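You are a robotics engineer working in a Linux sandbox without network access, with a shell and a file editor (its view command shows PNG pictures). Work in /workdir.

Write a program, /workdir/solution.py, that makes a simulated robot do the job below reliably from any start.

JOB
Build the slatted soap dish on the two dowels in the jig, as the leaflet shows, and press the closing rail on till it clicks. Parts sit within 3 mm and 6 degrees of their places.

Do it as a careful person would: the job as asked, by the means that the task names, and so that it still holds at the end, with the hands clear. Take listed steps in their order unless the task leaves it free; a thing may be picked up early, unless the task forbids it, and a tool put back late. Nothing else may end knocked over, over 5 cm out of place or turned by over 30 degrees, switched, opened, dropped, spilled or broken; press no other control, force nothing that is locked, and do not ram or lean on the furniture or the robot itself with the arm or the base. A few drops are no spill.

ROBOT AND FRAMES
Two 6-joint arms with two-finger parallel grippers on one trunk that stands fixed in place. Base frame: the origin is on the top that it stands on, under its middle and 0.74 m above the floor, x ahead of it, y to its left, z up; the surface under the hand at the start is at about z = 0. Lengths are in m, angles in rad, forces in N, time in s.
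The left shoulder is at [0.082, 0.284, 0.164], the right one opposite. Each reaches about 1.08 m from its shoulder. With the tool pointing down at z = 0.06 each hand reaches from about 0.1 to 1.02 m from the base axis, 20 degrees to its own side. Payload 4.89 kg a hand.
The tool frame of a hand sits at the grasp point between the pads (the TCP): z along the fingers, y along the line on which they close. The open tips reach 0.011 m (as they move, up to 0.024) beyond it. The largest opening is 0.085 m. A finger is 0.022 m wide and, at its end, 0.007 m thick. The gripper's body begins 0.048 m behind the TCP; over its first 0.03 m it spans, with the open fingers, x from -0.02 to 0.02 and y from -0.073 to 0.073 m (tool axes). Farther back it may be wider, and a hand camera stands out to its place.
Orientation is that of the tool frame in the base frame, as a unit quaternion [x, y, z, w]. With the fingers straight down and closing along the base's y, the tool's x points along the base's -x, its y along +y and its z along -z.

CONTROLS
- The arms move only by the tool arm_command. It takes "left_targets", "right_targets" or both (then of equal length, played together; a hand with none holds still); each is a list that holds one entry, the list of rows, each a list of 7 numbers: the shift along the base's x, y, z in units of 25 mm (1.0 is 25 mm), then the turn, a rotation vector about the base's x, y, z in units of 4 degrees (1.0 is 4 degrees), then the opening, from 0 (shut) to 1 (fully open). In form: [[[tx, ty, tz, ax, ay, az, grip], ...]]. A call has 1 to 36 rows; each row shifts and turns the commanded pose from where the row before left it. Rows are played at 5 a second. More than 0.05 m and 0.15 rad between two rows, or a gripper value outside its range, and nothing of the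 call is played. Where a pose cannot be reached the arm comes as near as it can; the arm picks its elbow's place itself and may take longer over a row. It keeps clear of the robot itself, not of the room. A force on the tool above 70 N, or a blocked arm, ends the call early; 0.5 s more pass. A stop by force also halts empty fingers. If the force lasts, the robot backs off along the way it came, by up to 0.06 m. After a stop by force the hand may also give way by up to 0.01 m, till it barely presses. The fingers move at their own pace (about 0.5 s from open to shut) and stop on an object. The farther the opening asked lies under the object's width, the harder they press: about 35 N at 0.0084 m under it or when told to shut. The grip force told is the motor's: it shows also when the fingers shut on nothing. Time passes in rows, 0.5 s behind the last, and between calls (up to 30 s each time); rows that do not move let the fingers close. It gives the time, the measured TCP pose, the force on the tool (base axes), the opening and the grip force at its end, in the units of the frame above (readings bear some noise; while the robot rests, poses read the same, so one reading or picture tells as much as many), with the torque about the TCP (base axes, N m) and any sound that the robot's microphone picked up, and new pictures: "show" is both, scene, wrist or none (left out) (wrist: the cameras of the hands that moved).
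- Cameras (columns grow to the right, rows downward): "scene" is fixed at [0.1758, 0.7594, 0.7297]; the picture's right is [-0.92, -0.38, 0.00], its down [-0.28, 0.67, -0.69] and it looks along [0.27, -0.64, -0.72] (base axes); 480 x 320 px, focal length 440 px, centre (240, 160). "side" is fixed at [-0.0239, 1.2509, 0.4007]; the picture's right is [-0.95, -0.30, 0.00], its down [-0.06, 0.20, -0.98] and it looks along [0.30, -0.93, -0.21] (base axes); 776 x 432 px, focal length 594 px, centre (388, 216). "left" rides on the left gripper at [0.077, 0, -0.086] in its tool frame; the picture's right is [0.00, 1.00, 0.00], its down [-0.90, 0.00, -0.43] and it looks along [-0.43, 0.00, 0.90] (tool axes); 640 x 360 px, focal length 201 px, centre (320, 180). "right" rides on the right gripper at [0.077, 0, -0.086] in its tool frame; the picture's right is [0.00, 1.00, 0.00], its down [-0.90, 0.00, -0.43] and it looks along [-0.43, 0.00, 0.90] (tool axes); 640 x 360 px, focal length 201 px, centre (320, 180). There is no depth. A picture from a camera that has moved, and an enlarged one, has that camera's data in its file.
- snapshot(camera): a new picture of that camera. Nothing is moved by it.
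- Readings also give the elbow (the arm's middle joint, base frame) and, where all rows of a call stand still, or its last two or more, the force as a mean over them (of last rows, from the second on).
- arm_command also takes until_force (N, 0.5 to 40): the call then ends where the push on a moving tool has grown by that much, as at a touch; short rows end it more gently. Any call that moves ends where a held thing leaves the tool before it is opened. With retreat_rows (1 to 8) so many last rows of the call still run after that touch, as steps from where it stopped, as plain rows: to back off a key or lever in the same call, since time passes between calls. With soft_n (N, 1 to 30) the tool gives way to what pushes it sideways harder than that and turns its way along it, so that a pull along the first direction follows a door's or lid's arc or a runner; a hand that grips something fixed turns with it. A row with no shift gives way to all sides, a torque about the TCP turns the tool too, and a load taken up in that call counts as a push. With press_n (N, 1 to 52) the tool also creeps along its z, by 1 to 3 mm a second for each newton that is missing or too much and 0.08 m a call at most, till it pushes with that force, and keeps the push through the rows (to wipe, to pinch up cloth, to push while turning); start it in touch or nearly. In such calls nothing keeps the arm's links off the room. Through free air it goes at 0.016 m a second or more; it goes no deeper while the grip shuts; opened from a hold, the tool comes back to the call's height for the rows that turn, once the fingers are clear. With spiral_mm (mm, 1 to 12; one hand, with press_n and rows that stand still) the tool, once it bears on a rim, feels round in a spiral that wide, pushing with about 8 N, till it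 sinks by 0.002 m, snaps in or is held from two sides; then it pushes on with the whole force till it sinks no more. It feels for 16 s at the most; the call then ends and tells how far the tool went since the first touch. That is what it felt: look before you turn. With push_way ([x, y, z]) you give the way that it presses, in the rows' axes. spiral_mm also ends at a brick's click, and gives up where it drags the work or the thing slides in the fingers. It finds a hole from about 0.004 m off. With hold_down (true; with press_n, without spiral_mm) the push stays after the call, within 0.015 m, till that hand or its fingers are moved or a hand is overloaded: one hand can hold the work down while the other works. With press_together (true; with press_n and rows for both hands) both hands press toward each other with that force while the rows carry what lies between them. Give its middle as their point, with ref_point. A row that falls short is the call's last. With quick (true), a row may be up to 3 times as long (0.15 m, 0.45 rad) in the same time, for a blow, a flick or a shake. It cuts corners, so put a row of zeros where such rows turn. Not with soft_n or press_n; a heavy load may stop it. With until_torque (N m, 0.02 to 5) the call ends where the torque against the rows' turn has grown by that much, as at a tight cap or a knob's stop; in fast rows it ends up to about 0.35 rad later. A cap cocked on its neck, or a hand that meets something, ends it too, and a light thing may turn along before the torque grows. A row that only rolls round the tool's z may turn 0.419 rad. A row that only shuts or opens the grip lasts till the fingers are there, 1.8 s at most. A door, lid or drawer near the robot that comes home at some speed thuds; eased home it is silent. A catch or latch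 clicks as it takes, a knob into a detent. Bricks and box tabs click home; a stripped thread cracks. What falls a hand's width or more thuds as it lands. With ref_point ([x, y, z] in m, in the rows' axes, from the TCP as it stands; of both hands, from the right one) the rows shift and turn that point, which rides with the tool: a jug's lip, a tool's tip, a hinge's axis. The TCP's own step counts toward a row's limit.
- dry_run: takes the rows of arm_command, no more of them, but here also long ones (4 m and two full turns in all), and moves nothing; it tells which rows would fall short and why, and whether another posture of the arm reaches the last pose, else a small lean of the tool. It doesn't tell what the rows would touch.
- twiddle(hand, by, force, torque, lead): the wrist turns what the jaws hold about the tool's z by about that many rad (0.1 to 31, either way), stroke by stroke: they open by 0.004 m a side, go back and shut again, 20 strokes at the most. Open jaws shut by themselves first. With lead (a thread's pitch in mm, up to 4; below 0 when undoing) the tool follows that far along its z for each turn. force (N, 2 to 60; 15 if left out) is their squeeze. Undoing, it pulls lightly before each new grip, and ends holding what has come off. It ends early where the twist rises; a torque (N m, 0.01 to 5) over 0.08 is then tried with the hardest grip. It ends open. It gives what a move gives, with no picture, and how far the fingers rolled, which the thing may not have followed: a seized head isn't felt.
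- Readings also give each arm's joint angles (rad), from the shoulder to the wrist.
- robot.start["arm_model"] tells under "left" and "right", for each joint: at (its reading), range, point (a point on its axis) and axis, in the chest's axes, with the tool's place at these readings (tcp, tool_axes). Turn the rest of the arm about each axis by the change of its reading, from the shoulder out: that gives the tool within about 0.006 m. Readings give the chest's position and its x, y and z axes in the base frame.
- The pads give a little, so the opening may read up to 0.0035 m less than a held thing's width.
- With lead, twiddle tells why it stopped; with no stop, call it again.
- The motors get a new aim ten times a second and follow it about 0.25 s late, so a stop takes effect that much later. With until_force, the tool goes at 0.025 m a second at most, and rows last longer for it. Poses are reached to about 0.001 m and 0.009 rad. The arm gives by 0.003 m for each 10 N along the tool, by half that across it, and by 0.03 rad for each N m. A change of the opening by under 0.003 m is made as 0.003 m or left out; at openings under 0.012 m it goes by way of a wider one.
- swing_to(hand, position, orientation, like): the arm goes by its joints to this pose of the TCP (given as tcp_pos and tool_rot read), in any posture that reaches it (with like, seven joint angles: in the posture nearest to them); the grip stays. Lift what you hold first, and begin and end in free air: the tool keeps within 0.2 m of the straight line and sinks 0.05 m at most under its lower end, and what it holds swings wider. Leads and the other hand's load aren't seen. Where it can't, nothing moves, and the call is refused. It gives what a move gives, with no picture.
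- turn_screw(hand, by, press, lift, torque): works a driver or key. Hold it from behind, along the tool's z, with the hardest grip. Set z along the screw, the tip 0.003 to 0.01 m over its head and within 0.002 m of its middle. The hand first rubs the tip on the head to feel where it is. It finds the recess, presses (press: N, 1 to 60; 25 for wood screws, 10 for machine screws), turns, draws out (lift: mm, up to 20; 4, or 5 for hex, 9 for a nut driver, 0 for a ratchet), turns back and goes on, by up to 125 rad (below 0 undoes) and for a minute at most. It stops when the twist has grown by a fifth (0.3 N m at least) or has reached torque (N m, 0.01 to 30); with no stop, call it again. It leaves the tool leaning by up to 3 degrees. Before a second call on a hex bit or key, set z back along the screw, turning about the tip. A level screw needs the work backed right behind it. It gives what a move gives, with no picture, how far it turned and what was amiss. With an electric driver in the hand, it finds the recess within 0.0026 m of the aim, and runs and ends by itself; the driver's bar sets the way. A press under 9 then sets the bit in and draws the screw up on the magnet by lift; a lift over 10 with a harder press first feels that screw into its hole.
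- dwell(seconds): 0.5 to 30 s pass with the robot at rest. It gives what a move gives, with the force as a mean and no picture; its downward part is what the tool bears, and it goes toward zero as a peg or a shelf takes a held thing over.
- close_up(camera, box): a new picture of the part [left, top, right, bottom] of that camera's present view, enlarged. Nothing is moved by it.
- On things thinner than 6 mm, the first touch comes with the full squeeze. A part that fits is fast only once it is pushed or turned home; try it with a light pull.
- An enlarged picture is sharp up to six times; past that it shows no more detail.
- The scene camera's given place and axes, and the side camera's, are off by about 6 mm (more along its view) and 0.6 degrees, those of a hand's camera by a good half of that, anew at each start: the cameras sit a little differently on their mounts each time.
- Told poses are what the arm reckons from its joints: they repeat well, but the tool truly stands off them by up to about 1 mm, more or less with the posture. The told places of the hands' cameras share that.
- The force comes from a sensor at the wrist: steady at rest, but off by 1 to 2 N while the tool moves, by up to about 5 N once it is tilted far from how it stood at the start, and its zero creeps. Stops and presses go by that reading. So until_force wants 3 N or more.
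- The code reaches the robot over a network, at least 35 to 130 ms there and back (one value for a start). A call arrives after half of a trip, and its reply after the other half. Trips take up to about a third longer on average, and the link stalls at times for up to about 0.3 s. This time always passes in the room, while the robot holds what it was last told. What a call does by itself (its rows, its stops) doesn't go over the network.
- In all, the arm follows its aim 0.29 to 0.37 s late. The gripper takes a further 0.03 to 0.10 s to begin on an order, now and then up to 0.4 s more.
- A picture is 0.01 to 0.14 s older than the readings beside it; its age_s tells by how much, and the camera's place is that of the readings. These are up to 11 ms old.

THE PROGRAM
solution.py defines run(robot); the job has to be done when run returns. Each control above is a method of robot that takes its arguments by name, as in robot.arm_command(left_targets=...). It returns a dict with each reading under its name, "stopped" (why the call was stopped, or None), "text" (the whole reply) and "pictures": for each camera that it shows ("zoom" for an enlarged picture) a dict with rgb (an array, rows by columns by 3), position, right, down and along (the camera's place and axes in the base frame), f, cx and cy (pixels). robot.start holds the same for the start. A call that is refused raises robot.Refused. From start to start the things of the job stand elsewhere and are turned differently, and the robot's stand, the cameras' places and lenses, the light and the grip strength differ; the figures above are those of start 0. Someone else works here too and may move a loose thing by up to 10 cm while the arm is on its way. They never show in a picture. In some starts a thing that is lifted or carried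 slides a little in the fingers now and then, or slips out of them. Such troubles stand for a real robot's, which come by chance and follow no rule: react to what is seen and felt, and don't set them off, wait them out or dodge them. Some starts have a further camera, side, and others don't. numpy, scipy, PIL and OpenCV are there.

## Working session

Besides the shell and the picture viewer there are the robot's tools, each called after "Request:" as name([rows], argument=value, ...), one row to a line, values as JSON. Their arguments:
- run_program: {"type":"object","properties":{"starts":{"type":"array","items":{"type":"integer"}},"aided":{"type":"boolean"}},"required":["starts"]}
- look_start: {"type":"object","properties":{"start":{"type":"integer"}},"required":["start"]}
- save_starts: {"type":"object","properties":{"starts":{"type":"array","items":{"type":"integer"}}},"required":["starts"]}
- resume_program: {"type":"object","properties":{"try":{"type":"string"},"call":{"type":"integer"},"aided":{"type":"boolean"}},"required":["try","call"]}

Start 0 reads:
time: 0.0
left_tcp_pos: [0.5645, 0.3662, 0.3486]
left_tool_rot: [0.001, 1.0, 0.0, 0.0]
left_force: [0.0, 0.0, 0.0]
left_moment: [0.0, 0.0, 0.0]
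left_grip_width: 0.0852
left_grip_force: 0.1
left_joint angles: [-0.162, -0.007, 0.0, 1.574, 1.567, 1.571, -0.162]
left_elbow: [0.058, 0.413, 0.5891]
right_tcp_pos: [0.5528, -0.0904, 0.2514]
right_tool_rot: [0.0, 1.0, 0.001, -0.001]
right_force: [0.0, 0.0, 0.0]
right_moment: [0.0, 0.0, 0.0]
right_grip_width: 0.0852
right_grip_force: 0.0
right_joint angles: [0.361, 0.227, 0.0, 1.562, 1.787, 1.569, 0.36]
right_elbow: [0.1471, -0.3798, 0.5781]
chest position: [0.0, 0.0002, 0.1638]
chest axes: [[1.0, -0.0002, 0.0], [0.0002, 1.0, 0.0], [0.0, 0.0, 1.0]]
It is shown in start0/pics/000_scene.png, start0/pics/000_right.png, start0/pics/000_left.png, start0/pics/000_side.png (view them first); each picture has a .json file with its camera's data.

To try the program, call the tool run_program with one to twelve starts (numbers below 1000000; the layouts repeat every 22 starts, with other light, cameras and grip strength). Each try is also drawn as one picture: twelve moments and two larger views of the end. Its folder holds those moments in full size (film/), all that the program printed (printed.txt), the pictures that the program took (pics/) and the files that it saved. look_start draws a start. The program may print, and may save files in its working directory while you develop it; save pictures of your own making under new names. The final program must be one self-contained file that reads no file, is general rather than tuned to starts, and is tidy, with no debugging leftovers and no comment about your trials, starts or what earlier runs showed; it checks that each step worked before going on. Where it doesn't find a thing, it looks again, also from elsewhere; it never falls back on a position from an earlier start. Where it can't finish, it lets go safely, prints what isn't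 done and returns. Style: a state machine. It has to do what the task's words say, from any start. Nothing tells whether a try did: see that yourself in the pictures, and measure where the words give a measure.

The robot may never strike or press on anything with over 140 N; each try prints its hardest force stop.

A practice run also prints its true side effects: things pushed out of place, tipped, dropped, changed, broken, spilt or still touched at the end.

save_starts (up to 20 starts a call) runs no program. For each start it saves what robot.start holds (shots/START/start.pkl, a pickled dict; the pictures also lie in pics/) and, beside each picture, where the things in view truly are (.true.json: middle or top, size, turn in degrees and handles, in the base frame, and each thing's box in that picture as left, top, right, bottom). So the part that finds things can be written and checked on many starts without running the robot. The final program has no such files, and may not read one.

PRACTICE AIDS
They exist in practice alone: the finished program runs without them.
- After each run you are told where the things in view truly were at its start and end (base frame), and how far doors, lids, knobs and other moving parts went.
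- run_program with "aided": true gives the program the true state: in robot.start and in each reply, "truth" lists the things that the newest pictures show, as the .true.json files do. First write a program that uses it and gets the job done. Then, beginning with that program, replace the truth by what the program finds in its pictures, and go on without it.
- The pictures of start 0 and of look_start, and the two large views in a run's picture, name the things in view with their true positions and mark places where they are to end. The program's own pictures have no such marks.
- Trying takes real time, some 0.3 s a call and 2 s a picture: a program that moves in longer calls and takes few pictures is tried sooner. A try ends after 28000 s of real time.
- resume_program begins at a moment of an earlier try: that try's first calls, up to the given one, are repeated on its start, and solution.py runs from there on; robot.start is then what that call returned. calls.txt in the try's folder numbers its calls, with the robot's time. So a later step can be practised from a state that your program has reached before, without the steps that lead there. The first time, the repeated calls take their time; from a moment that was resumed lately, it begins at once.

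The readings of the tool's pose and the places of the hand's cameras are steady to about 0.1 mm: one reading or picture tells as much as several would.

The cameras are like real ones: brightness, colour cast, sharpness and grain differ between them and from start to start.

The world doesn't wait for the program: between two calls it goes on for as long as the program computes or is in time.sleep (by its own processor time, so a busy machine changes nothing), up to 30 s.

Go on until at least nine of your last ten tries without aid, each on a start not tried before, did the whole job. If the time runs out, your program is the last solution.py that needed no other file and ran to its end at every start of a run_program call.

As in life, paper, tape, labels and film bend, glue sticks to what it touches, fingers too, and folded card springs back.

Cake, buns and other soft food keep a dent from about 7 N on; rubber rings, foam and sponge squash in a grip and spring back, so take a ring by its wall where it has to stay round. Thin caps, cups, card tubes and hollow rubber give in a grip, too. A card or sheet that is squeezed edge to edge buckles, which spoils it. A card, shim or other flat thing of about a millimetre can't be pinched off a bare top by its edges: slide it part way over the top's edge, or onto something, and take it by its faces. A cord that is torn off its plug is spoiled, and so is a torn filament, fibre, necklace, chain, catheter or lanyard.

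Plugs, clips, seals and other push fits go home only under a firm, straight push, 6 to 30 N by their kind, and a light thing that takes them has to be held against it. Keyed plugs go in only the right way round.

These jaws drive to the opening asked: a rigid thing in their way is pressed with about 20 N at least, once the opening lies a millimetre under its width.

```bash
cd /workdir; ls -laR . | head -50; cat start0/pics/*.json; nproc; python3 -V
```

```text
.:
total 16
drwxr-xr-x  4 agent agent 4096 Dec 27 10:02 .
drwxr-xr-x 22 root  root  4096 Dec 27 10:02 ..
drwxr-xr-x  2 agent agent 4096 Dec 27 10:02 pics
drwxr-xr-x  3 agent agent 4096 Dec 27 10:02 start0

./pics:
total 8
drwxr-xr-x 2 agent agent 4096 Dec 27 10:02 .
drwxr-xr-x 4 agent agent 4096 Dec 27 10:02 ..

./start0:
total 12
drwxr-xr-x 3 agent agent 4096 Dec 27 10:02 .
drwxr-xr-x 4 agent agent 4096 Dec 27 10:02 ..
drwxr-xr-x 2 agent agent 4096 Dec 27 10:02 pics

./start0/pics:
total 1372
drwxr-xr-x 2 agent agent   4096 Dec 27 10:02 .
drwxr-xr-x 3 agent agent   4096 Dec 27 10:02 ..
-rw-r--r-- 1 agent agent    191 Jan  1  1970 000_left.json
-rw-r--r-- 1 agent agent 350098 Jan  1  1970 000_left.png
-rw-r--r-- 1 agent agent    192 Jan  1  1970 000_right.json
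-rw-r--r-- 1 agent agent 335519 Jan  1  1970 000_right.png
-rw-r--r-- 1 agent agent    197 Jan  1  1970 000_scene.json
-rw-r--r-- 1 agent agent 243718 Jan  1  1970 000_scene.png
-rw-r--r-- 1 agent agent    199 Jan  1  1970 000_side.json
-rw-r--r-- 1 agent agent 442789 Jan  1  1970 000_side.png
{"position": [0.4878, 0.3669, 0.4352], "right": [0.0009, 1.0, 0.0007], "down": [0.9028, -0.0011, 0.43], "along": [0.43, 0.0003, -0.9028], "f": 200.9, "cx": 320.0, "cy": 180.0, "age_s": 0.039}{"position": [0.4762, -0.0906, 0.3365], "right": [-0.001, 1.0, 0.0022], "down": [0.9036, 0.0, 0.4283], "along": [0.4283, 0.0024, -0.9036], "f": 200.9, "cx": 320.0, "cy": 180.0, "age_s": 0.044}{"position": [0.1758, 0.7594, 0.7297], "right": [-0.9233, -0.384, 0.0], "down": [-0.2776, 0.6676, -0.6909], "along": [0.2653, -0.6379, -0.723], "f": 439.6, "cx": 240.0, "cy": 160.0, "age_s": 0.083}{"position": [-0.0239, 1.2509, 0.4007], "right": [-0.9526, -0.3044, 0.0], "down": [-0.0648, 0.2027, -0.9771], "along": [0.2974, -0.9307, -0.2127], "f": 593.5, "cx": 388.0, "cy": 216.0, "age_s": 0.07}2
Python 3.13.15
```

View /workdir/start0/pics/000_scene.png

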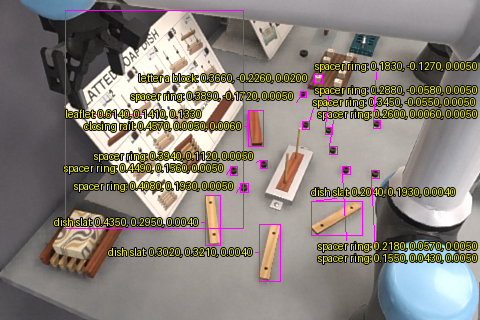

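View /workdir/start0/pics/000_right.png

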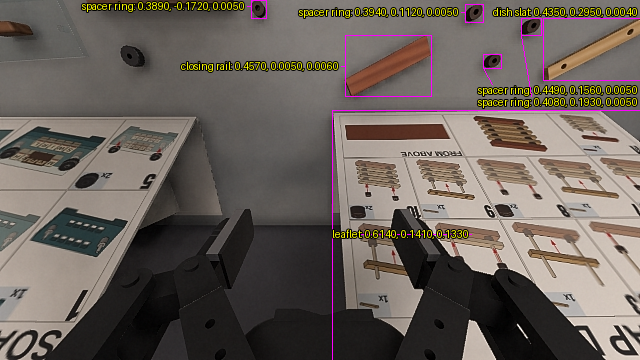

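View /workdir/start0/pics/000_left.png

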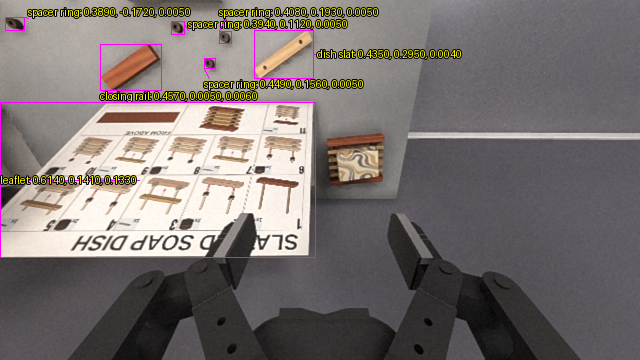

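View /workdir/start0/pics/000_side.png

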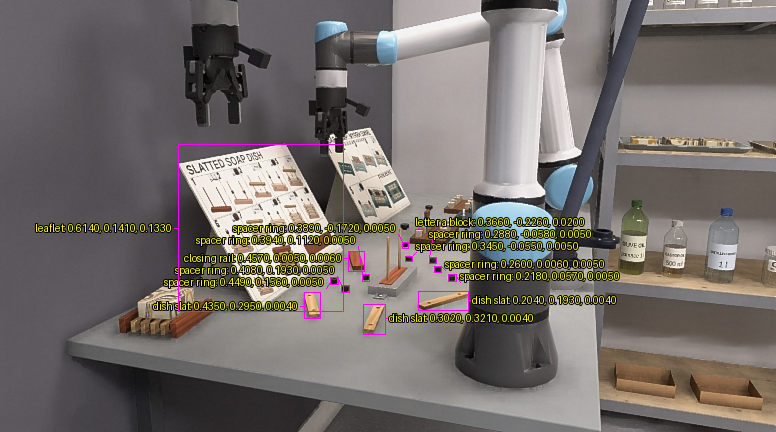

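Request:
save_starts(starts=[0,1,2,3,4,5,6,7,8,9,10,11,12,13,14,15,16,17,18,19])

```text
shots/0: start.pkl, pics/000_scene.true.json, pics/000_right.true.json, pics/000_left.true.json, pics/000_side.true.json
shots/1: start.pkl, pics/000_scene.true.json, pics/000_right.true.json, pics/000_left.true.json, pics/000_side.true.json
shots/2: start.pkl, pics/000_scene.true.json, pics/000_right.true.json, pics/000_left.true.json, pics/000_side.true.json
shots/3: start.pkl, pics/000_scene.true.json, pics/000_right.true.json, pics/000_left.true.json, pics/000_side.true.json
shots/4: start.pkl, pics/000_scene.true.json, pics/000_right.true.json, pics/000_left.true.json, pics/000_side.true.json
shots/5: start.pkl, pics/000_scene.true.json, pics/000_right.true.json, pics/000_left.true.json, pics/000_side.true.json
shots/6: start.pkl, pics/000_scene.true.json, pics/000_right.true.json, pics/000_left.true.json, pics/000_side.true.json
shots/7: start.pkl, pics/000_scene.true.json, pics/000_right.true.json, pics/000_left.true.json, pics/000_side.true.json
shots/8: start.pkl, pics/000_scene.true.json, pics/000_right.true.json, pics/000_left.true.json, pics/000_side.true.json
shots/9: start.pkl, pics/000_scene.true.json, pics/000_right.true.json, pics/000_left.true.json, pics/000_side.true.json
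shots/10: start.pkl, pics/000_scene.true.json, pics/000_right.true.json, pics/000_left.true.json, pics/000_side.true.json
shots/11: start.pkl, pics/000_scene.true.json, pics/000_right.true.json, pics/000_left.true.json, pics/000_side.true.json
shots/12: start.pkl, pics/000_scene.true.json, pics/000_right.true.json, pics/000_left.true.json, pics/000_side.true.json
shots/13: start.pkl, pics/000_scene.true.json, pics/000_right.true.json, pics/000_left.true.json, pics/000_side.true.json
shots/14: start.pkl, pics/000_scene.true.json, pics/000_right.true.json, pics/000_left.true.json, pics/000_side.true.json
shots/15: start.pkl, pics/000_scene.true.json, pics/000_right.true.json, pics/000_left.true.json, pics/000_side.true.json
shots/16: start.pkl, pics/000_scene.true.json, pics/000_right.true.json, pics/000_left.true.json, pics/000_side.true.json
shots/17: start.pkl, pics/000_scene.true.json, pics/000_right.true.json, pics/000_left.true.json, pics/000_side.true.json
shots/18: start.pkl, pics/000_scene.true.json, pics/000_right.true.json, pics/000_left.true.json, pics/000_side.true.json
shots/19: start.pkl, pics/000_scene.true.json, pics/000_right.true.json, pics/000_left.true.json, pics/000_side.true.json
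```

Request:
save_starts(starts=[20,21,22,23])

```text
shots/20: start.pkl, pics/000_scene.true.json, pics/000_right.true.json, pics/000_left.true.json, pics/000_side.true.json
shots/21: start.pkl, pics/000_scene.true.json, pics/000_right.true.json, pics/000_left.true.json, pics/000_side.true.json
shots/22: start.pkl, pics/000_scene.true.json, pics/000_right.true.json, pics/000_left.true.json, pics/000_side.true.json
shots/23: start.pkl, pics/000_scene.true.json, pics/000_right.true.json, pics/000_left.true.json, pics/000_side.true.json
```

```bash
cd /workdir; ls shots/0 shots/0/pics; cat shots/0/pics/000_scene.true.json; echo; python3 -c "
import pickle
d=pickle.load(open('shots/0/start.pkl','rb'))
for k,v in d.items():
    if k=='pictures':
        for kk,vv in v.items(): print(kk,{a:(b.shape if a=='rgb' else b) for a,b in vv.items()})
    else: print(k,v)
"
```

```text
shots/0:
pics
start.pkl

shots/0/pics:
000_left.json
000_left.png
000_left.true.json
000_right.json
000_right.png
000_right.true.json
000_scene.json
000_scene.png
000_scene.true.json
000_side.json
000_side.png
000_side.true.json
{"time_s": 0.0, "things": [{"name": "spacer ring", "centre": [0.26, 0.006, 0.005], "size": [0.016, 0.016, 0.01], "yaw": -118.0, "tilt": 0, "foot_top_z": [0.0, 0.01], "box": [329, 146, 337, 154]}, {"name": "spacer ring", "centre": [0.345, -0.055, 0.005], "size": [0.016, 0.016, 0.01], "yaw": 82.0, "tilt": 0, "foot_top_z": [0.0, 0.01], "box": [302, 121, 309, 129]}, {"name": "dish slat", "centre": [0.204, 0.193, 0.004], "size": [0.12, 0.019, 0.008], "yaw": -124.0, "tilt": 0, "foot_top_z": [0.0, 0.008], "box": [311, 201, 362, 235]}, {"name": "spacer ring", "centre": [0.449, 0.156, 0.005], "size": [0.016, 0.016, 0.01], "yaw": 40.0, "tilt": 0, "foot_top_z": [0.0, 0.01], "box": [230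, 166, 237, 175]}, {"name": "spacer ring", "centre": [0.394, 0.112, 0.005], "size": [0.016, 0.016, 0.01], "yaw": -3.0, "tilt": 0, "foot_top_z": [0.0, 0.01], "box": [260, 160, 267, 168]}, {"name": "spacer ring", "centre": [0.408, 0.193, 0.005], "size": [0.016, 0.016, 0.01], "yaw": 75.0, "tilt": 0, "foot_top_z": [0.0, 0.01], "box": [240, 183, 248, 192]}, {"name": "spacer ring", "centre": [0.218, 0.057, 0.005], "size": [0.016, 0.016, 0.01], "yaw": 61.0, "tilt": 0, "foot_top_z": [0.0, 0.01], "box": [342, 166, 350, 174]}, {"name": "dish slat", "centre": [0.302, 0.321, 0.004], "size": [0.12, 0.019, 0.008], "yaw": -80.0, "tilt": 0, "foot_top_z": [0.0, 0.008], "box": [259, 224, 280, 281]}, {"name": "spacer ring", "centre": [0.288, -0.058, 0.005], "size": [0.016, 0.016, 0.01], "yaw": -123.0, "tilt": 0, "foot_top_z": [0.0, 0.01], "box": [325, 127, 332, 134]}, {"name": "spacer ring", "centre": [0.155, 0.043, 0.005], "size": [0.016, 0.016, 0.01], "yaw": 119.0, "tilt": 0, "foot_top_z": [0.0, 0.01], "box": [371, 170, 379, 178]}, {"name": "dish slat", "centre": [0.435, 0.295, 0.004], "size": [0.12, 0.019, 0.008], "yaw": 121.0, "tilt": 0, "foot_top_z": [0.0, 0.008], "box": [205, 195, 220, 245]}, {"name": "spacer ring", "centre": [0.183, -0.127, 0.005], "size": [0.016, 0.016, 0.01], "yaw": -33.0, "tilt": 0, "foot_top_z": [0.0, 0.01], "box": [373, 120, 380, 128]}, {"name": "spacer ring", "centre": [0.389, -0.172, 0.005], "size": [0.016, 0.016, 0.01], "yaw": -5.0, "tilt": 0, "foot_top_z": [0.0, 0.01], "box": [300, 91, 306, 97]}, {"name": "closing rail", "centre": [0.457, 0.005, 0.006], "size": [0.12, 0.026, 0.012], "yaw": -63.0, "tilt": 0, "foot_top_z": [0.0, 0.012], "box": [248, 110, 263, 146]}, {"name": "leaflet", "centre": [0.614, 0.141, 0.133], "size": [0.42, 0.193, 0.265], "yaw": -89.0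, "tilt": 0, "foot_top_z": [0.0, 0.265], "box": [65, 10, 243, 228]}, {"name": "letter a block", "centre": [0.366, -0.226, 0.02], "size": [0.015, 0.018, 0.029], "yaw": -90.0, "tilt": 0, "foot_top_z": [0.005, 0.034], "box": [314, 74, 322, 83]}]}
stopped None
text time: 0.0
left_tcp_pos: [0.5645, 0.3662, 0.3486]
left_tool_rot: [0.001, 1.0, 0.0, 0.0]
left_force: [0.0, 0.0, 0.0]
left_moment: [0.0, 0.0, 0.0]
left_grip_width: 0.0852
left_grip_force: 0.1
left_joint angles: [-0.162, -0.007, 0.0, 1.574, 1.567, 1.571, -0.162]
left_elbow: [0.058, 0.413, 0.5891]
right_tcp_pos: [0.5528, -0.0904, 0.2514]
right_tool_rot: [0.0, 1.0, 0.001, -0.001]
right_force: [0.0, 0.0, 0.0]
right_moment: [0.0, 0.0, 0.0]
right_grip_width: 0.0852
right_grip_force: 0.0
right_joint angles: [0.361, 0.227, 0.0, 1.562, 1.787, 1.569, 0.36]
right_elbow: [0.1471, -0.3798, 0.5781]
chest position: [0.0, 0.0002, 0.1638]
chest axes: [[1.0, -0.0002, 0.0], [0.0002, 1.0, 0.0], [0.0, 0.0, 1.0]]
time 0.0
left_tcp_pos [0.5645, 0.3662, 0.3486]
left_tool_rot [0.001, 1.0, 0.0, 0.0]
left_force [0.0, 0.0, 0.0]
left_moment [0.0, 0.0, 0.0]
left_grip_width 0.0852
left_grip_force 0.1
left_joint angles [-0.162, -0.007, 0.0, 1.574, 1.567, 1.571, -0.162]
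left_elbow [0.058, 0.413, 0.5891]
right_tcp_pos [0.5528, -0.0904, 0.2514]
right_tool_rot [0.0, 1.0, 0.001, -0.001]
right_force [0.0, 0.0, 0.0]
right_moment [0.0, 0.0, 0.0]
right_grip_width 0.0852
right_grip_force 0.0
right_joint angles [0.361, 0.227, 0.0, 1.562, 1.787, 1.569, 0.36]
right_elbow [0.1471, -0.3798, 0.5781]
chest position [0.0, 0.0002, 0.1638]
chest axes [[1.0, -0.0002, 0.0], [0.0002, 1.0, 0.0], [0.0, 0.0, 1.0]]
scene {'position': array([0.1758, 0.7594, 0.7297]), 'right': array([-0.9233, -0.384 ,  0.    ]), 'down': array([-0.2776,  0.6676, -0.6909]), 'along': array([ 0.2653, -0.6379, -0.723 ]), 'f': 439.6, 'cx': 240.0, 'cy': 160.0, 'age_s': 0.083, 'rgb': (320, 480, 3)}
right {'position': array([ 0.4762, -0.0906,  0.3365]), 'right': array([-0.001 ,  1.    ,  0.0022]), 'down': array([0.9036, 0.    , 0.4283]), 'along': array([ 0.4283,  0.0024, -0.9036]), 'f': 200.9, 'cx': 320.0, 'cy': 180.0, 'age_s': 0.044, 'rgb': (360, 640, 3)}
left {'position': array([0.4878, 0.3669, 0.4352]), 'right': array([9.e-04, 1.e+00, 7.e-04]), 'down': array([ 0.9028, -0.0011,  0.43  ]), 'along': array([ 4.300e-01,  3.000e-04, -9.028e-01]), 'f': 200.9, 'cx': 320.0, 'cy': 180.0, 'age_s': 0.039, 'rgb': (360, 640, 3)}
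side {'position': array([-0.0239,  1.2509,  0.4007]), 'right': array([-0.9526, -0.3044,  0.    ]), 'down': array([-0.0648,  0.2027, -0.9771]), 'along': array([ 0.2974, -0.9307, -0.2127]), 'f': 593.5, 'cx': 388.0, 'cy': 216.0, 'age_s': 0.07, 'rgb': (432, 776, 3)}
arm_model {'left': {'at': [-0.16162, -0.00663, 0.0, 1.57359, 1.56713, 1.57045, -0.16284], 'range': [[-2.96706, 2.96706], [-1.65806, 1.95477], [0.0, 0.0], [0.03491, 2.86234], [-1.15192, 4.76475], [-2.96706, 2.96706], [-3.05433, 3.05433]], 'point': [[0.06, 0.42, 0.0], [0.0822, 0.2838, 0.0], [0.0822, 0.2838, 0.0], [0.0583, 0.4126, 0.425], [0.4452, 0.4757, 0.4266], [0.4657, 0.3504, 0.4266], [0.5644, 0.3665, 0.3266]], 'axis': [[0.0, 0.0, -1.0], [-0.161, 0.987, 0.0], [0.0, 0.0, 0.0], [-0.161, 0.987, 0.0], [0.161, -0.987, 0.0], [0.987, 0.161, 0.0003], [-0.0004, 0.0004, 1.0]], 'slides': [False, False, False, False, False, False, False], 'tcp': [0.5645, 0.3664, 0.1845], 'tool_axes': [[-1.0, 0.0011, -0.0004], [0.0011, 1.0, -0.0004], [0.0004, -0.0004, -1.0]]}, 'right': {'at': [0.36093, 0.22602, 0.0, 1.56259, 1.78757, 1.5694, 0.36006], 'range': [[-2.96706, 2.96706], [-1.65806, 1.95477], [0.0, 0.0], [0.03491, 2.86234], [-1.15192, 4.76475], [-2.96706, 2.96706], [-3.05433, 3.05433]], 'point': [[0.06, -0.42, 0.0], [0.0113, -0.2909, 0.0], [0.0113, -0.2909, 0.0], [0.1466, -0.3798, 0.4142], [0.5047, -0.2446, 0.3295], [0.4599, -0.1258, 0.3295], [0.5533, -0.0904, 0.2294]], 'axis': [[0.0, 0.0, 1.0], [-0.3532, 0.9356, 0.0], [0.0, 0.0, 0.0], [-0.3532, 0.9356, 0.0], [0.3532, -0.9356, 0.0], [-0.9356, -0.3532, 0.0011], [-0.0015, 0.0009, -1.0]], 'slides': [False, False, False, False, False, False, False], 'tcp': [0.553, -0.0903, 0.0874], 'tool_axes': [[-1.0, -0.001, 0.0015], [-0.001, 1.0, 0.001], [-0.0015, 0.0009, -1.0]]}}
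```

```bash
cd /workdir; python3 -c "
import pickle, numpy as np
from PIL import Image, ImageDraw
for g in range(4):
    W=Image.new('RGB',(480*3,320*2))
    for i in range(6):
        s=g*6+i
        d=pickle.load(open(f'shots/{s}/start.pkl','rb'))
        im=Image.fromarray(d['pictures']['scene']['rgb'])
        ImageDraw.Draw(im).text((5,5),str(s),fill=(255,255,0))
        W.paste(im,((i%3)*480,(i//3)*320))
        print(s,list(d['pictures']),d['left_tcp_pos'],d['right_tcp_pos'],d['pictures']['scene']['position'], d['pictures']['scene']['f'], d['pictures']['left']['f'], d.get('chest position'))
    W.save(f'pics/scenes{g}.png')
"
```

```text
0 ['scene', 'right', 'left', 'side'] [0.5645, 0.3662, 0.3486] [0.5528, -0.0904, 0.2514] [0.1758 0.7594 0.7297] 439.6 200.9 [0.0, 0.0002, 0.1638]
1 ['scene', 'right', 'left', 'side'] [0.6492, 0.2134, 0.2704] [0.6163, -0.1972, 0.263] [-0.258  -0.3452  0.7659] 439.6 200.9 [0.0, -0.0001, 0.1643]
2 ['scene', 'right', 'left', 'side'] [0.5164, 0.2202, 0.2556] [0.5851, -0.2082, 0.2547] [ 0.063  -0.1981  1.0484] 439.6 200.9 [-0.0, -0.0001, 0.1641]
3 ['scene', 'right', 'left', 'side'] [0.4133, 0.624, 0.3082] [0.3845, 0.0561, 0.297] [ 0.4902 -0.398   0.6052] 430.3 200.9 [-0.0001, 0.0, 0.164]
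4 ['scene', 'right', 'left', 'side'] [0.5565, 0.0708, 0.3383] [0.4915, -0.2704, 0.2562] [ 0.3457 -0.7402  0.562 ] 439.6 200.9 [0.0001, 0.0001, 0.164]
5 ['scene', 'right', 'left', 'side'] [0.4905, 0.272, 0.3409] [0.5513, -0.1045, 0.2624] [0.2655 0.7571 0.7556] 439.6 200.9 [0.0, -0.0001, 0.164]
6 ['scene', 'right', 'left', 'side'] [0.5587, 0.0544, 0.2809] [0.4766, -0.2957, 0.3279] [-0.1048  0.0208  0.8334] 238.4 200.9 [-0.0001, -0.0001, 0.1641]
7 ['scene', 'right', 'left', 'side'] [0.5029, 0.2491, 0.3022] [0.5394, -0.1544, 0.2915] [0.0826 0.0409 0.9968] 416.4 200.9 [0.0, -0.0001, 0.164]
8 ['scene', 'right', 'left', 'side'] [0.298, 0.7613, 0.2723] [0.561, 0.0176, 0.3102] [ 0.2926 -0.6187  0.5485] 427.7 200.9 [0.0, 0.0, 0.164]
9 ['scene', 'right', 'left', 'side'] [0.5346, 0.1715, 0.3081] [0.5909, -0.2619, 0.35] [0.3151 0.8389 0.8123] 439.6 200.9 [0.0, -0.0001, 0.164]
10 ['scene', 'right', 'left', 'side'] [0.5871, 0.2127, 0.3266] [0.4894, -0.2729, 0.3128] [ 0.1433 -0.6891  0.6411] 389.0 200.9 [-0.0, 0.0, 0.164]
11 ['scene', 'right', 'left', 'side'] [0.6163, 0.4208, 0.3345] [0.5595, -0.044, 0.2862] [-0.0203 -0.6774  0.5038] 439.6 200.9 [0.0, 0.0002, 0.164]
12 ['scene', 'right', 'left', 'side'] [0.5451, 0.1321, 0.2559] [0.509, -0.2366, 0.2755] [ 0.0263 -0.0306  1.0175] 353.1 200.9 [0.0, -0.0, 0.1639]
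13 ['scene', 'right', 'left', 'side'] [0.4994, 0.2552, 0.3349] [0.4675, -0.0838, 0.3506] [-0.0723 -0.2195  0.8634] 420.4 200.9 [-0.0, -0.0001, 0.164]
14 ['scene', 'right', 'left', 'side'] [0.547, 0.3219, 0.347] [0.5744, -0.1954, 0.357] [0.4473 0.0805 1.0686] 409.1 200.9 [-0.0001, 0.0001, 0.164]
15 ['scene', 'right', 'left', 'side'] [0.4887, 0.2753, 0.3509] [0.5748, -0.199, 0.2959] [ 0.1108 -0.6983  0.4617] 401.3 200.9 [-0.0, 0.0, 0.1641]
16 ['scene', 'right', 'left', 'side'] [0.5421, 0.2991, 0.2924] [0.543, -0.1399, 0.3284] [ 0.4153 -0.6919  0.6322] 374.2 200.9 [0.0001, 0.0001, 0.1641]
17 ['scene', 'right', 'left', 'side'] [0.4829, 0.3697, 0.3182] [0.5498, -0.1112, 0.2544] [0.1078 0.2434 1.0208] 418.5 200.9 [-0.0001, 0.0, 0.164]
18 ['scene', 'right', 'left', 'side'] [0.5861, 0.2023, 0.2898] [0.533, -0.2988, 0.2876] [ 0.2584 -0.485   0.8794] 439.6 200.9 [0.0001, 0.0, 0.164]
19 ['scene', 'right', 'left', 'side'] [0.6013, 0.198, 0.3165] [0.6381, -0.3869, 0.2525] [ 0.3854 -0.8821  0.5012] 439.6 200.9 [-0.0, 0.0002, 0.164]
20 ['scene', 'right', 'left', 'side'] [0.5493, 0.1157, 0.3262] [0.578, -0.2917, 0.3272] [ 0.5268 -0.7231  0.6431] 439.6 200.9 [-0.0, 0.0002, 0.1641]
21 ['scene', 'right', 'left', 'side'] [0.5223, 0.2058, 0.2826] [0.5269, -0.1911, 0.3477] [-0.0721  0.7976  0.7375] 439.6 200.9 [-0.0001, -0.0001, 0.1639]
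22 ['scene', 'right', 'left', 'side'] [0.6409, 0.4605, 0.2953] [0.5537, -0.0905, 0.3344] [ 0.3124 -0.6194  0.6825] 439.6 200.9 [0.0, 0.0001, 0.164]
23 ['scene', 'right', 'left', 'side'] [0.634, 0.3504, 0.2869] [0.6307, -0.303, 0.3234] [ 0.3003 -0.841   0.53  ] 439.6 200.9 [0.0, -0.0, 0.164]
```

View /workdir/pics/scenes0.png

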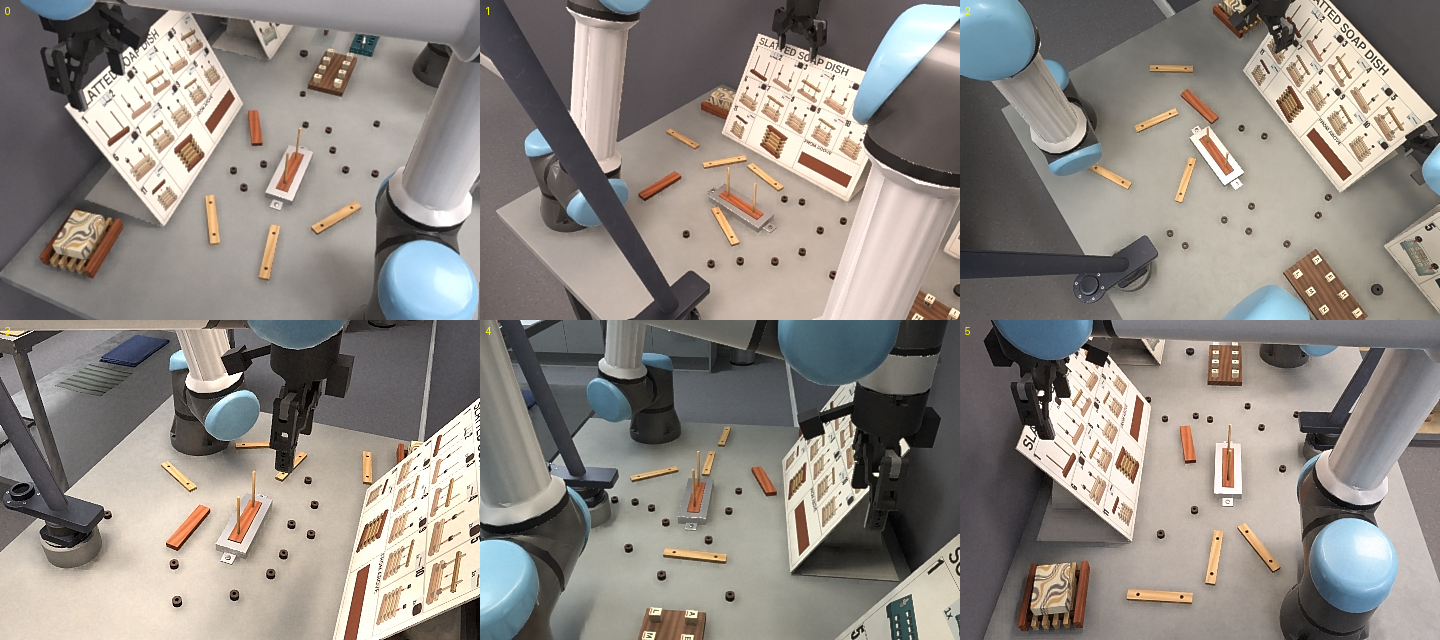

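View /workdir/pics/scenes1.png

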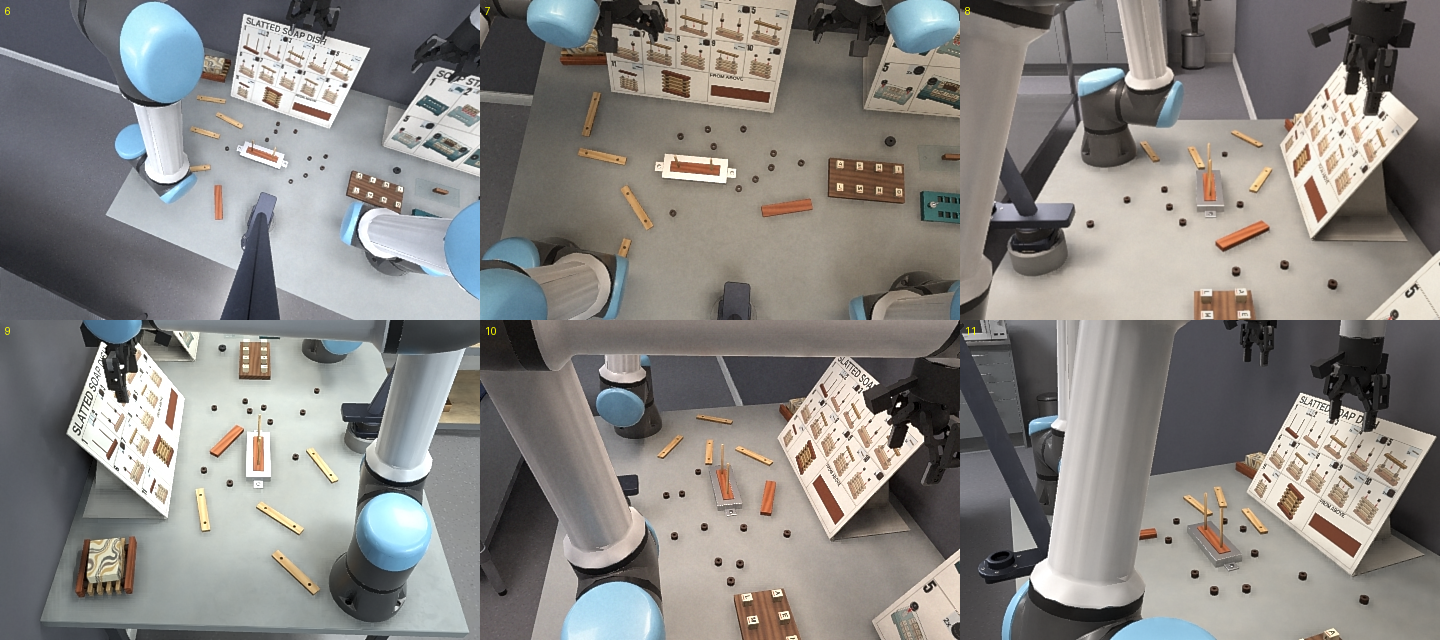

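View /workdir/pics/scenes2.png

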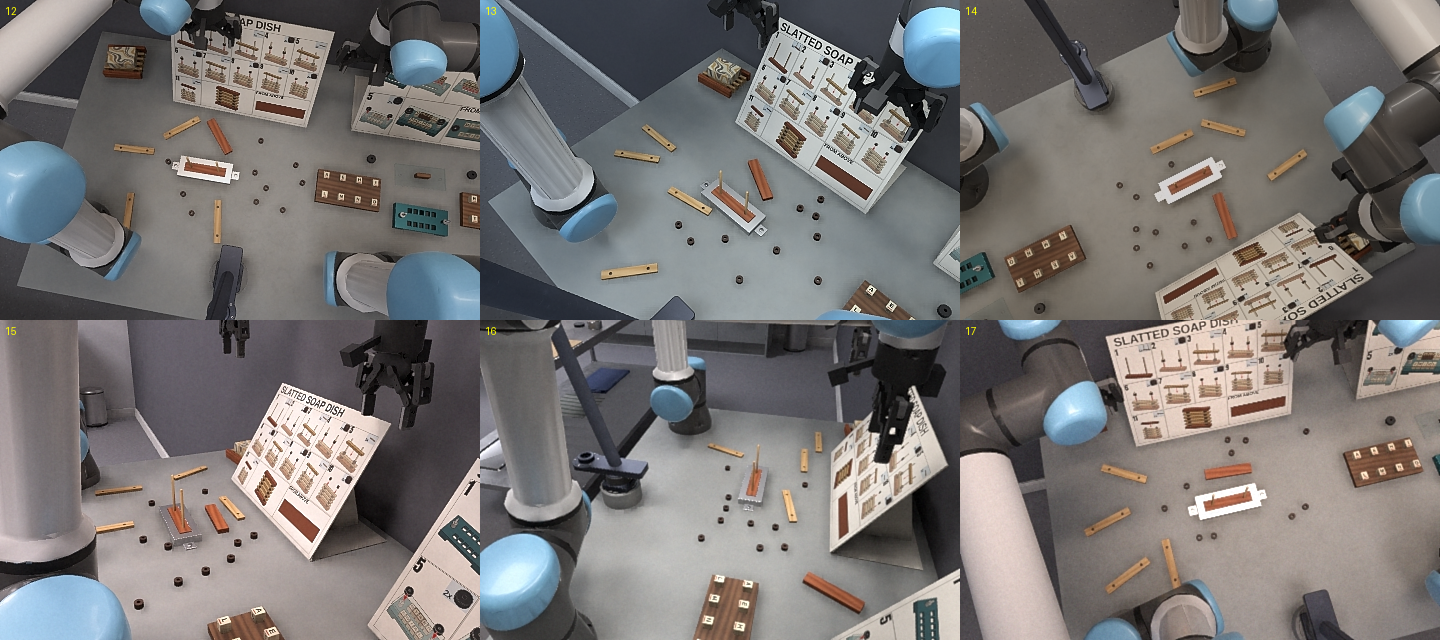

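View /workdir/pics/scenes3.png

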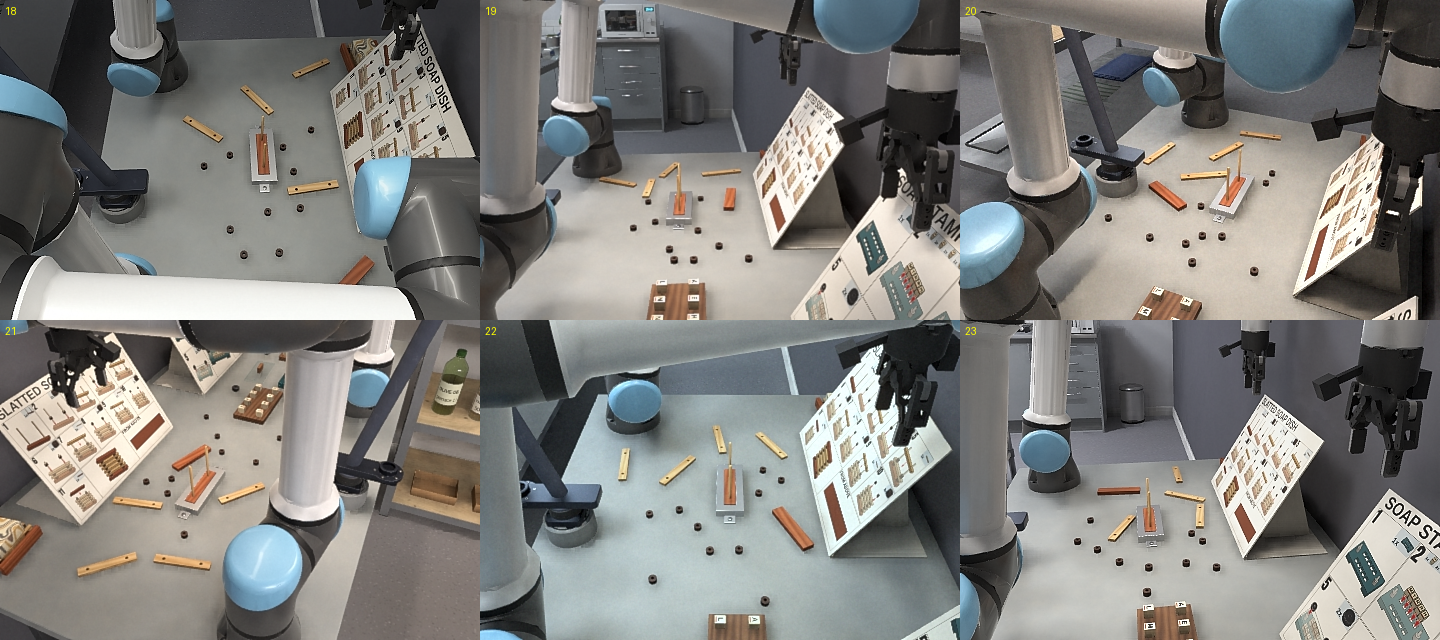

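```bash
cd /workdir; cat > truthlist.py <<'E'
import json,glob,collections,numpy as np
def truth(s):
    T={}
    for f in glob.glob(f'shots/{s}/pics/*.true.json'):
        for t in json.load(open(f))['things']:
            T[(t['name'],tuple(t['centre']))]=t
    return list(T.values())
if __name__=='__main__':
    allp=collections.defaultdict(list)
    for s in range(24):
        T=truth(s)
        c=collections.Counter(t['name'] for t in T)
        print(s,dict(c))
        for t in T: allp[t['name']].append(t['centre']+t['size']+[t['yaw'],t['tilt']])
    for k,v in allp.items():
        v=np.array(v); print(k,len(v),v.min(0),v.max(0))
E
python3 truthlist.py
```

```text
0 {'spacer ring': 10, 'dish slat': 3, 'closing rail': 1, 'leaflet': 1, 'letter a block': 1}
1 {'spacer ring': 10, 'dish slat': 4, 'closing rail': 1, 'leaflet': 1}
2 {'spacer ring': 10, 'dish slat': 4, 'closing rail': 1, 'leaflet': 1}
3 {'spacer ring': 10, 'dish slat': 4, 'closing rail': 1, 'leaflet': 1}
4 {'spacer ring': 10, 'dish slat': 4, 'closing rail': 1, 'leaflet': 1}
5 {'spacer ring': 10, 'dish slat': 4, 'closing rail': 1, 'leaflet': 1}
6 {'spacer ring': 10, 'dish slat': 4, 'closing rail': 1, 'leaflet': 1}
7 {'spacer ring': 10, 'dish slat': 4, 'closing rail': 1, 'leaflet': 1}
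8 {'spacer ring': 10, 'dish slat': 4, 'closing rail': 1, 'leaflet': 1}
9 {'spacer ring': 10, 'dish slat': 4, 'closing rail': 1, 'leaflet': 1}
10 {'spacer ring': 10, 'dish slat': 4, 'closing rail': 1, 'leaflet': 1}
11 {'spacer ring': 10, 'dish slat': 4, 'closing rail': 1, 'leaflet': 1}
12 {'spacer ring': 10, 'dish slat': 4, 'closing rail': 1, 'leaflet': 1}
13 {'spacer ring': 10, 'dish slat': 4, 'closing rail': 1, 'leaflet': 1}
14 {'spacer ring': 10, 'dish slat': 4, 'closing rail': 1, 'leaflet': 1}
15 {'spacer ring': 10, 'dish slat': 4, 'closing rail': 1, 'leaflet': 1}
16 {'spacer ring': 10, 'dish slat': 4, 'closing rail': 1, 'leaflet': 1}
17 {'spacer ring': 10, 'dish slat': 4, 'closing rail': 1, 'leaflet': 1}
18 {'spacer ring': 10, 'dish slat': 4, 'closing rail': 1, 'leaflet': 1}
19 {'spacer ring': 10, 'dish slat': 4, 'closing rail': 1, 'leaflet': 1}
20 {'spacer ring': 10, 'dish slat': 4, 'closing rail': 1, 'leaflet': 1}
21 {'spacer ring': 10, 'dish slat': 4, 'closing rail': 1, 'leaflet': 1}
22 {'spacer ring': 10, 'dish slat': 4, 'closing rail': 1, 'display soap': 1}
23 {'spacer ring': 10, 'dish slat': 4, 'closing rail': 1, 'display soap': 1}
spacer ring 240 [ 9.00e-03 -2.17e-01  5.00e-03  1.60e-02  1.60e-02  1.00e-02 -1.79e+02
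  0.00e+00] [5.31e-01 4.05e-01 5.00e-03 1.60e-02 1.60e-02 1.00e-02 1.79e+02 0.00e+00]
dish slat 95 [ 2.00e-03 -1.10e-01  4.00e-03  1.20e-01  1.90e-02  8.00e-03 -1.78e+02
  0.00e+00] [4.96e-01 5.04e-01 4.00e-03 1.20e-01 1.90e-02 8.00e-03 1.80e+02 0.00e+00]
closing rail 24 [ 9.00e-03 -1.94e-01  6.00e-03  1.20e-01  2.60e-02  1.20e-02 -1.55e+02
  0.00e+00] [5.31e-01 3.23e-01 6.00e-03 1.20e-01 2.60e-02 1.20e-02 1.73e+02 0.00e+00]
leaflet 22 [  0.521  -0.5     0.133   0.42    0.193   0.265 -93.      0.   ] [  0.631   0.247   0.133   0.42    0.193   0.265 -88.      0.   ]
letter a block 1 [ 3.66e-01 -2.26e-01  2.00e-02  1.50e-02  1.80e-02  2.90e-02 -9.00e+01
  0.00e+00] [ 3.66e-01 -2.26e-01  2.00e-02  1.50e-02  1.80e-02  2.90e-02 -9.00e+01
  0.00e+00]
display soap 2 [ 6.38e-01  4.45e-01  3.70e-02  8.30e-02  6.00e-02  2.80e-02 -8.10e+01
  0.00e+00] [ 6.38e-01  4.45e-01  3.70e-02  8.30e-02  6.00e-02  2.80e-02 -8.10e+01
  0.00e+00]
```

```bash
cd /workdir; cat > solution.py <<'E'
import numpy as np
from PIL import Image
def run(robot):
    print(robot.start.get('truth'))
    r=robot.close_up(camera='side',box=[170,135,350,310])
    print(r['text'])
    r=robot.close_up(camera='side',box=[350,220,450,310])
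    r=robot.close_up(camera='side',box=[110,280,210,350])
    r=robot.close_up(camera='left',box=[0,100,320,260])
    r=robot.close_up(camera='right',box=[330,100,640,300])
    r=robot.close_up(camera='scene',box=[240,110,340,220])
    r=robot.close_up(camera='scene',box=[130,90,250,230])
    for k,v in r['pictures'].items(): print(k,{a:(b.shape if a=='rgb' else b) for a,b in v.items()})
E
```

```text
(no output)
```

Request:
run_program(starts=[0], aided=true)

```text
start 0: the program ran to its end; ended at 1 s after 7 calls; force stops 0; side effects: none; picture: runs/003_start0/film.png
truly, at the start (base frame, m): spacer ring middle [0.26, 0.006, 0.005], turned -118.0 degrees; spacer ring middle [0.345, -0.055, 0.005], turned 82.0 degrees; dish slat middle [0.204, 0.193, 0.004], turned -124.0 degrees; spacer ring middle [0.449, 0.156, 0.005], turned 40.0 degrees; spacer ring middle [0.394, 0.112, 0.005], turned -3.0 degrees; spacer ring middle [0.408, 0.193, 0.005], turned 75.0 degrees; spacer ring middle [0.218, 0.057, 0.005], turned 61.0 degrees; dish slat middle [0.302, 0.321, 0.004], turned -80.0 degrees; spacer ring middle [0.288, -0.058, 0.005], turned -123.0 degrees; spacer ring middle [0.155, 0.043, 0.005], turned 119.0 degrees; dish slat middle [0.435, 0.295, 0.004], turned 121.0 degrees; spacer ring middle [0.183, -0.127, 0.005], turned -33.0 degrees; spacer ring middle [0.389, -0.172, 0.005], turned -5.0 degrees; closing rail middle [0.457, 0.005, 0.006], turned -63.0 degrees; leaflet middle [0.614, 0.141, 0.133], turned -89.0 degrees; letter a block middle [0.366, -0.226, 0.02], turned -90.0 degrees
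truly, at the end (base frame, m): spacer ring middle [0.26, 0.006, 0.005], turned -118.0 degrees; spacer ring middle [0.345, -0.055, 0.005], turned 82.0 degrees; dish slat middle [0.204, 0.193, 0.004], turned -124.0 degrees; spacer ring middle [0.449, 0.156, 0.005], turned 40.0 degrees; spacer ring middle [0.394, 0.112, 0.005], turned -3.0 degrees; spacer ring middle [0.408, 0.193, 0.005], turned 75.0 degrees; spacer ring middle [0.218, 0.057, 0.005], turned 61.0 degrees; dish slat middle [0.302, 0.321, 0.004], turned -80.0 degrees; spacer ring middle [0.288, -0.058, 0.005], turned -123.0 degrees; spacer ring middle [0.155, 0.043, 0.005], turned 119.0 degrees; dish slat middle [0.435, 0.295, 0.004], turned 121.0 degrees; spacer ring middle [0.183, -0.127, 0.005], turned -33.0 degrees; spacer ring middle [0.389, -0.172, 0.005], turned -5.0 degrees; closing rail middle [0.457, 0.005, 0.006], turned -63.0 degrees; leaflet middle [0.614, 0.141, 0.133], turned -89.0 degrees; letter a block middle [0.366, -0.226, 0.02], turned -90.0 degrees
05], 'size': [0.016, 0.016, 0.01], 'yaw': -118.0, 'tilt': 0, 'foot_top_z': [0.0, 0.01]}, {'name': 'spacer ring', 'centre': [0.345, -0.055, 0.005], 'size': [0.016, 0.016, 0.01], 'yaw': 82.0, 'tilt': 0, 'foot_top_z': [0.0, 0.01]}, {'name': 'dish slat', 'centre': [0.204, 0.193, 0.004], 'size': [0.12, 0.019, 0.008], 'yaw': -124.0, 'tilt': 0, 'foot_top_z': [0.0, 0.008]}, {'name': 'spacer ring', 'centre': [0.449, 0.156, 0.005], 'size': [0.016, 0.016, 0.01], 'yaw': 40.0, 'tilt': 0, 'foot_top_z': [0.0, 0.01]}, {'name': 'spacer ring', 'centre': [0.394, 0.112, 0.005], 'size': [0.016, 0.016, 0.01], 'yaw': -3.0, 'tilt': 0, 'foot_top_z': [0.0, 0.01]}, {'name': 'spacer ring', 'centre': [0.408, 0.193, 0.005], 'size': [0.016, 0.016, 0.01], 'yaw': 75.0, 'tilt':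 0, 'foot_top_z': [0.0, 0.01]}, {'name': 'spacer ring', 'centre': [0.218, 0.057, 0.005], 'size': [0.016, 0.016, 0.01], 'yaw': 61.0, 'tilt': 0, 'foot_top_z': [0.0, 0.01]}, {'name': 'dish slat', 'centre': [0.302, 0.321, 0.004], 'size': [0.12, 0.019, 0.008], 'yaw': -80.0, 'tilt': 0, 'foot_top_z': [0.0, 0.008]}, {'name': 'spacer ring', 'centre': [0.288, -0.058, 0.005], 'size': [0.016, 0.016, 0.01], 'yaw': -123.0, 'tilt': 0, 'foot_top_z': [0.0, 0.01]}, {'name': 'spacer ring', 'centre': [0.155, 0.043, 0.005], 'size': [0.016, 0.016, 0.01], 'yaw': 119.0, 'tilt': 0, 'foot_top_z': [0.0, 0.01]}, {'name': 'dish slat', 'centre': [0.435, 0.295, 0.004], 'size': [0.12, 0.019, 0.008], 'yaw': 121.0, 'tilt': 0, 'foot_top_z': [0.0, 0.008]}, {'name': 'spacer ring', 'centre': [0.183, -0.127, 0.005], 'size': [0.016, 0.016, 0.01], 'yaw': -33.0, 'tilt': 0, 'foot_top_z': [0.0, 0.01]}, {'name': 'spacer ring', 'centre': [0.389, -0.172, 0.005], 'size': [0.016, 0.016, 0.01], 'yaw': -5.0, 'tilt': 0, 'foot_top_z': [0.0, 0.01]}, {'name': 'closing rail', 'centre': [0.457, 0.005, 0.006], 'size': [0.12, 0.026, 0.012], 'yaw': -63.0, 'tilt': 0, 'foot_top_z': [0.0, 0.012]}, {'name': 'leaflet', 'centre': [0.614, 0.141, 0.133], 'size': [0.42, 0.193, 0.265], 'yaw': -89.0, 'tilt': 0, 'foot_top_z': [0.0, 0.265]}, {'name': 'letter a block', 'centre': [0.366, -0.226, 0.02], 'size': [0.015, 0.018, 0.029], 'yaw': -90.0, 'tilt': 0, 'foot_top_z': [0.005, 0.034]}]
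2.47 times; it has an f, cx and cy of its own
zoom {'position': array([0.1758, 0.7594, 0.7297]), 'right': array([-0.9233, -0.384 ,  0.    ]), 'down': array([-0.2776,  0.6676, -0.6909]), 'along': array([ 0.2653, -0.6379, -0.723 ]), 'f': 1004.8, 'cx': 354.3, 'cy': 160.0, 'age_s': 0.127, 'rgb': (320, 480, 3)}
```

```bash
cd /workdir; ls -R runs | head -60; cat runs/003_start0/calls.txt; cat runs/003_start0/printed.txt | tail -5 | cut -c1-600
```

```text
runs:
003_start0

runs/003_start0:
calls.txt
film
film.png
pics
printed.txt
solution.py

runs/003_start0/film:
00_0s.png
01_0s.png
02_0s.png
03_0s.png
04_0s.png
05_0s.png
06_1s.png
07_1s.png
08_1s.png
09_1s.png
10_1s.png
11_1s.png

runs/003_start0/pics:
000_left.json
000_left.png
000_right.json
000_right.png
000_scene.json
000_scene.png
000_side.json
000_side.png
001_zoom.json
001_zoom.png
002_zoom.json
002_zoom.png
003_zoom.json
003_zoom.png
004_zoom.json
004_zoom.png
005_zoom.json
005_zoom.png
006_zoom.json
006_zoom.png
007_zoom.json
007_zoom.png
1 0.1 s close_up
2 0.3 s close_up
3 0.5 s close_up
4 0.6 s close_up
5 0.8 s close_up
6 0.9 s close_up
7 1.0 s close_up
[{'name': 'spacer ring', 'centre': [0.26, 0.006, 0.005], 'size': [0.016, 0.016, 0.01], 'yaw': -118.0, 'tilt': 0, 'foot_top_z': [0.0, 0.01]}, {'name': 'spacer ring', 'centre': [0.345, -0.055, 0.005], 'size': [0.016, 0.016, 0.01], 'yaw': 82.0, 'tilt': 0, 'foot_top_z': [0.0, 0.01]}, {'name': 'dish slat', 'centre': [0.204, 0.193, 0.004], 'size': [0.12, 0.019, 0.008], 'yaw': -124.0, 'tilt': 0, 'foot_top_z': [0.0, 0.008]}, {'name': 'spacer ring', 'centre': [0.449, 0.156, 0.005], 'size': [0.016, 0.016, 0.01], 'yaw': 40.0, 'tilt': 0, 'foot_top_z': [0.0, 0.01]}, {'name': 'spacer ring', 'centre': [0.394
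2.47 times; it has an f, cx and cy of its own
zoom {'position': array([0.1758, 0.7594, 0.7297]), 'right': array([-0.9233, -0.384 ,  0.    ]), 'down': array([-0.2776,  0.6676, -0.6909]), 'along': array([ 0.2653, -0.6379, -0.723 ]), 'f': 1004.8, 'cx': 354.3, 'cy': 160.0, 'age_s': 0.127, 'rgb': (320, 480, 3)}
```

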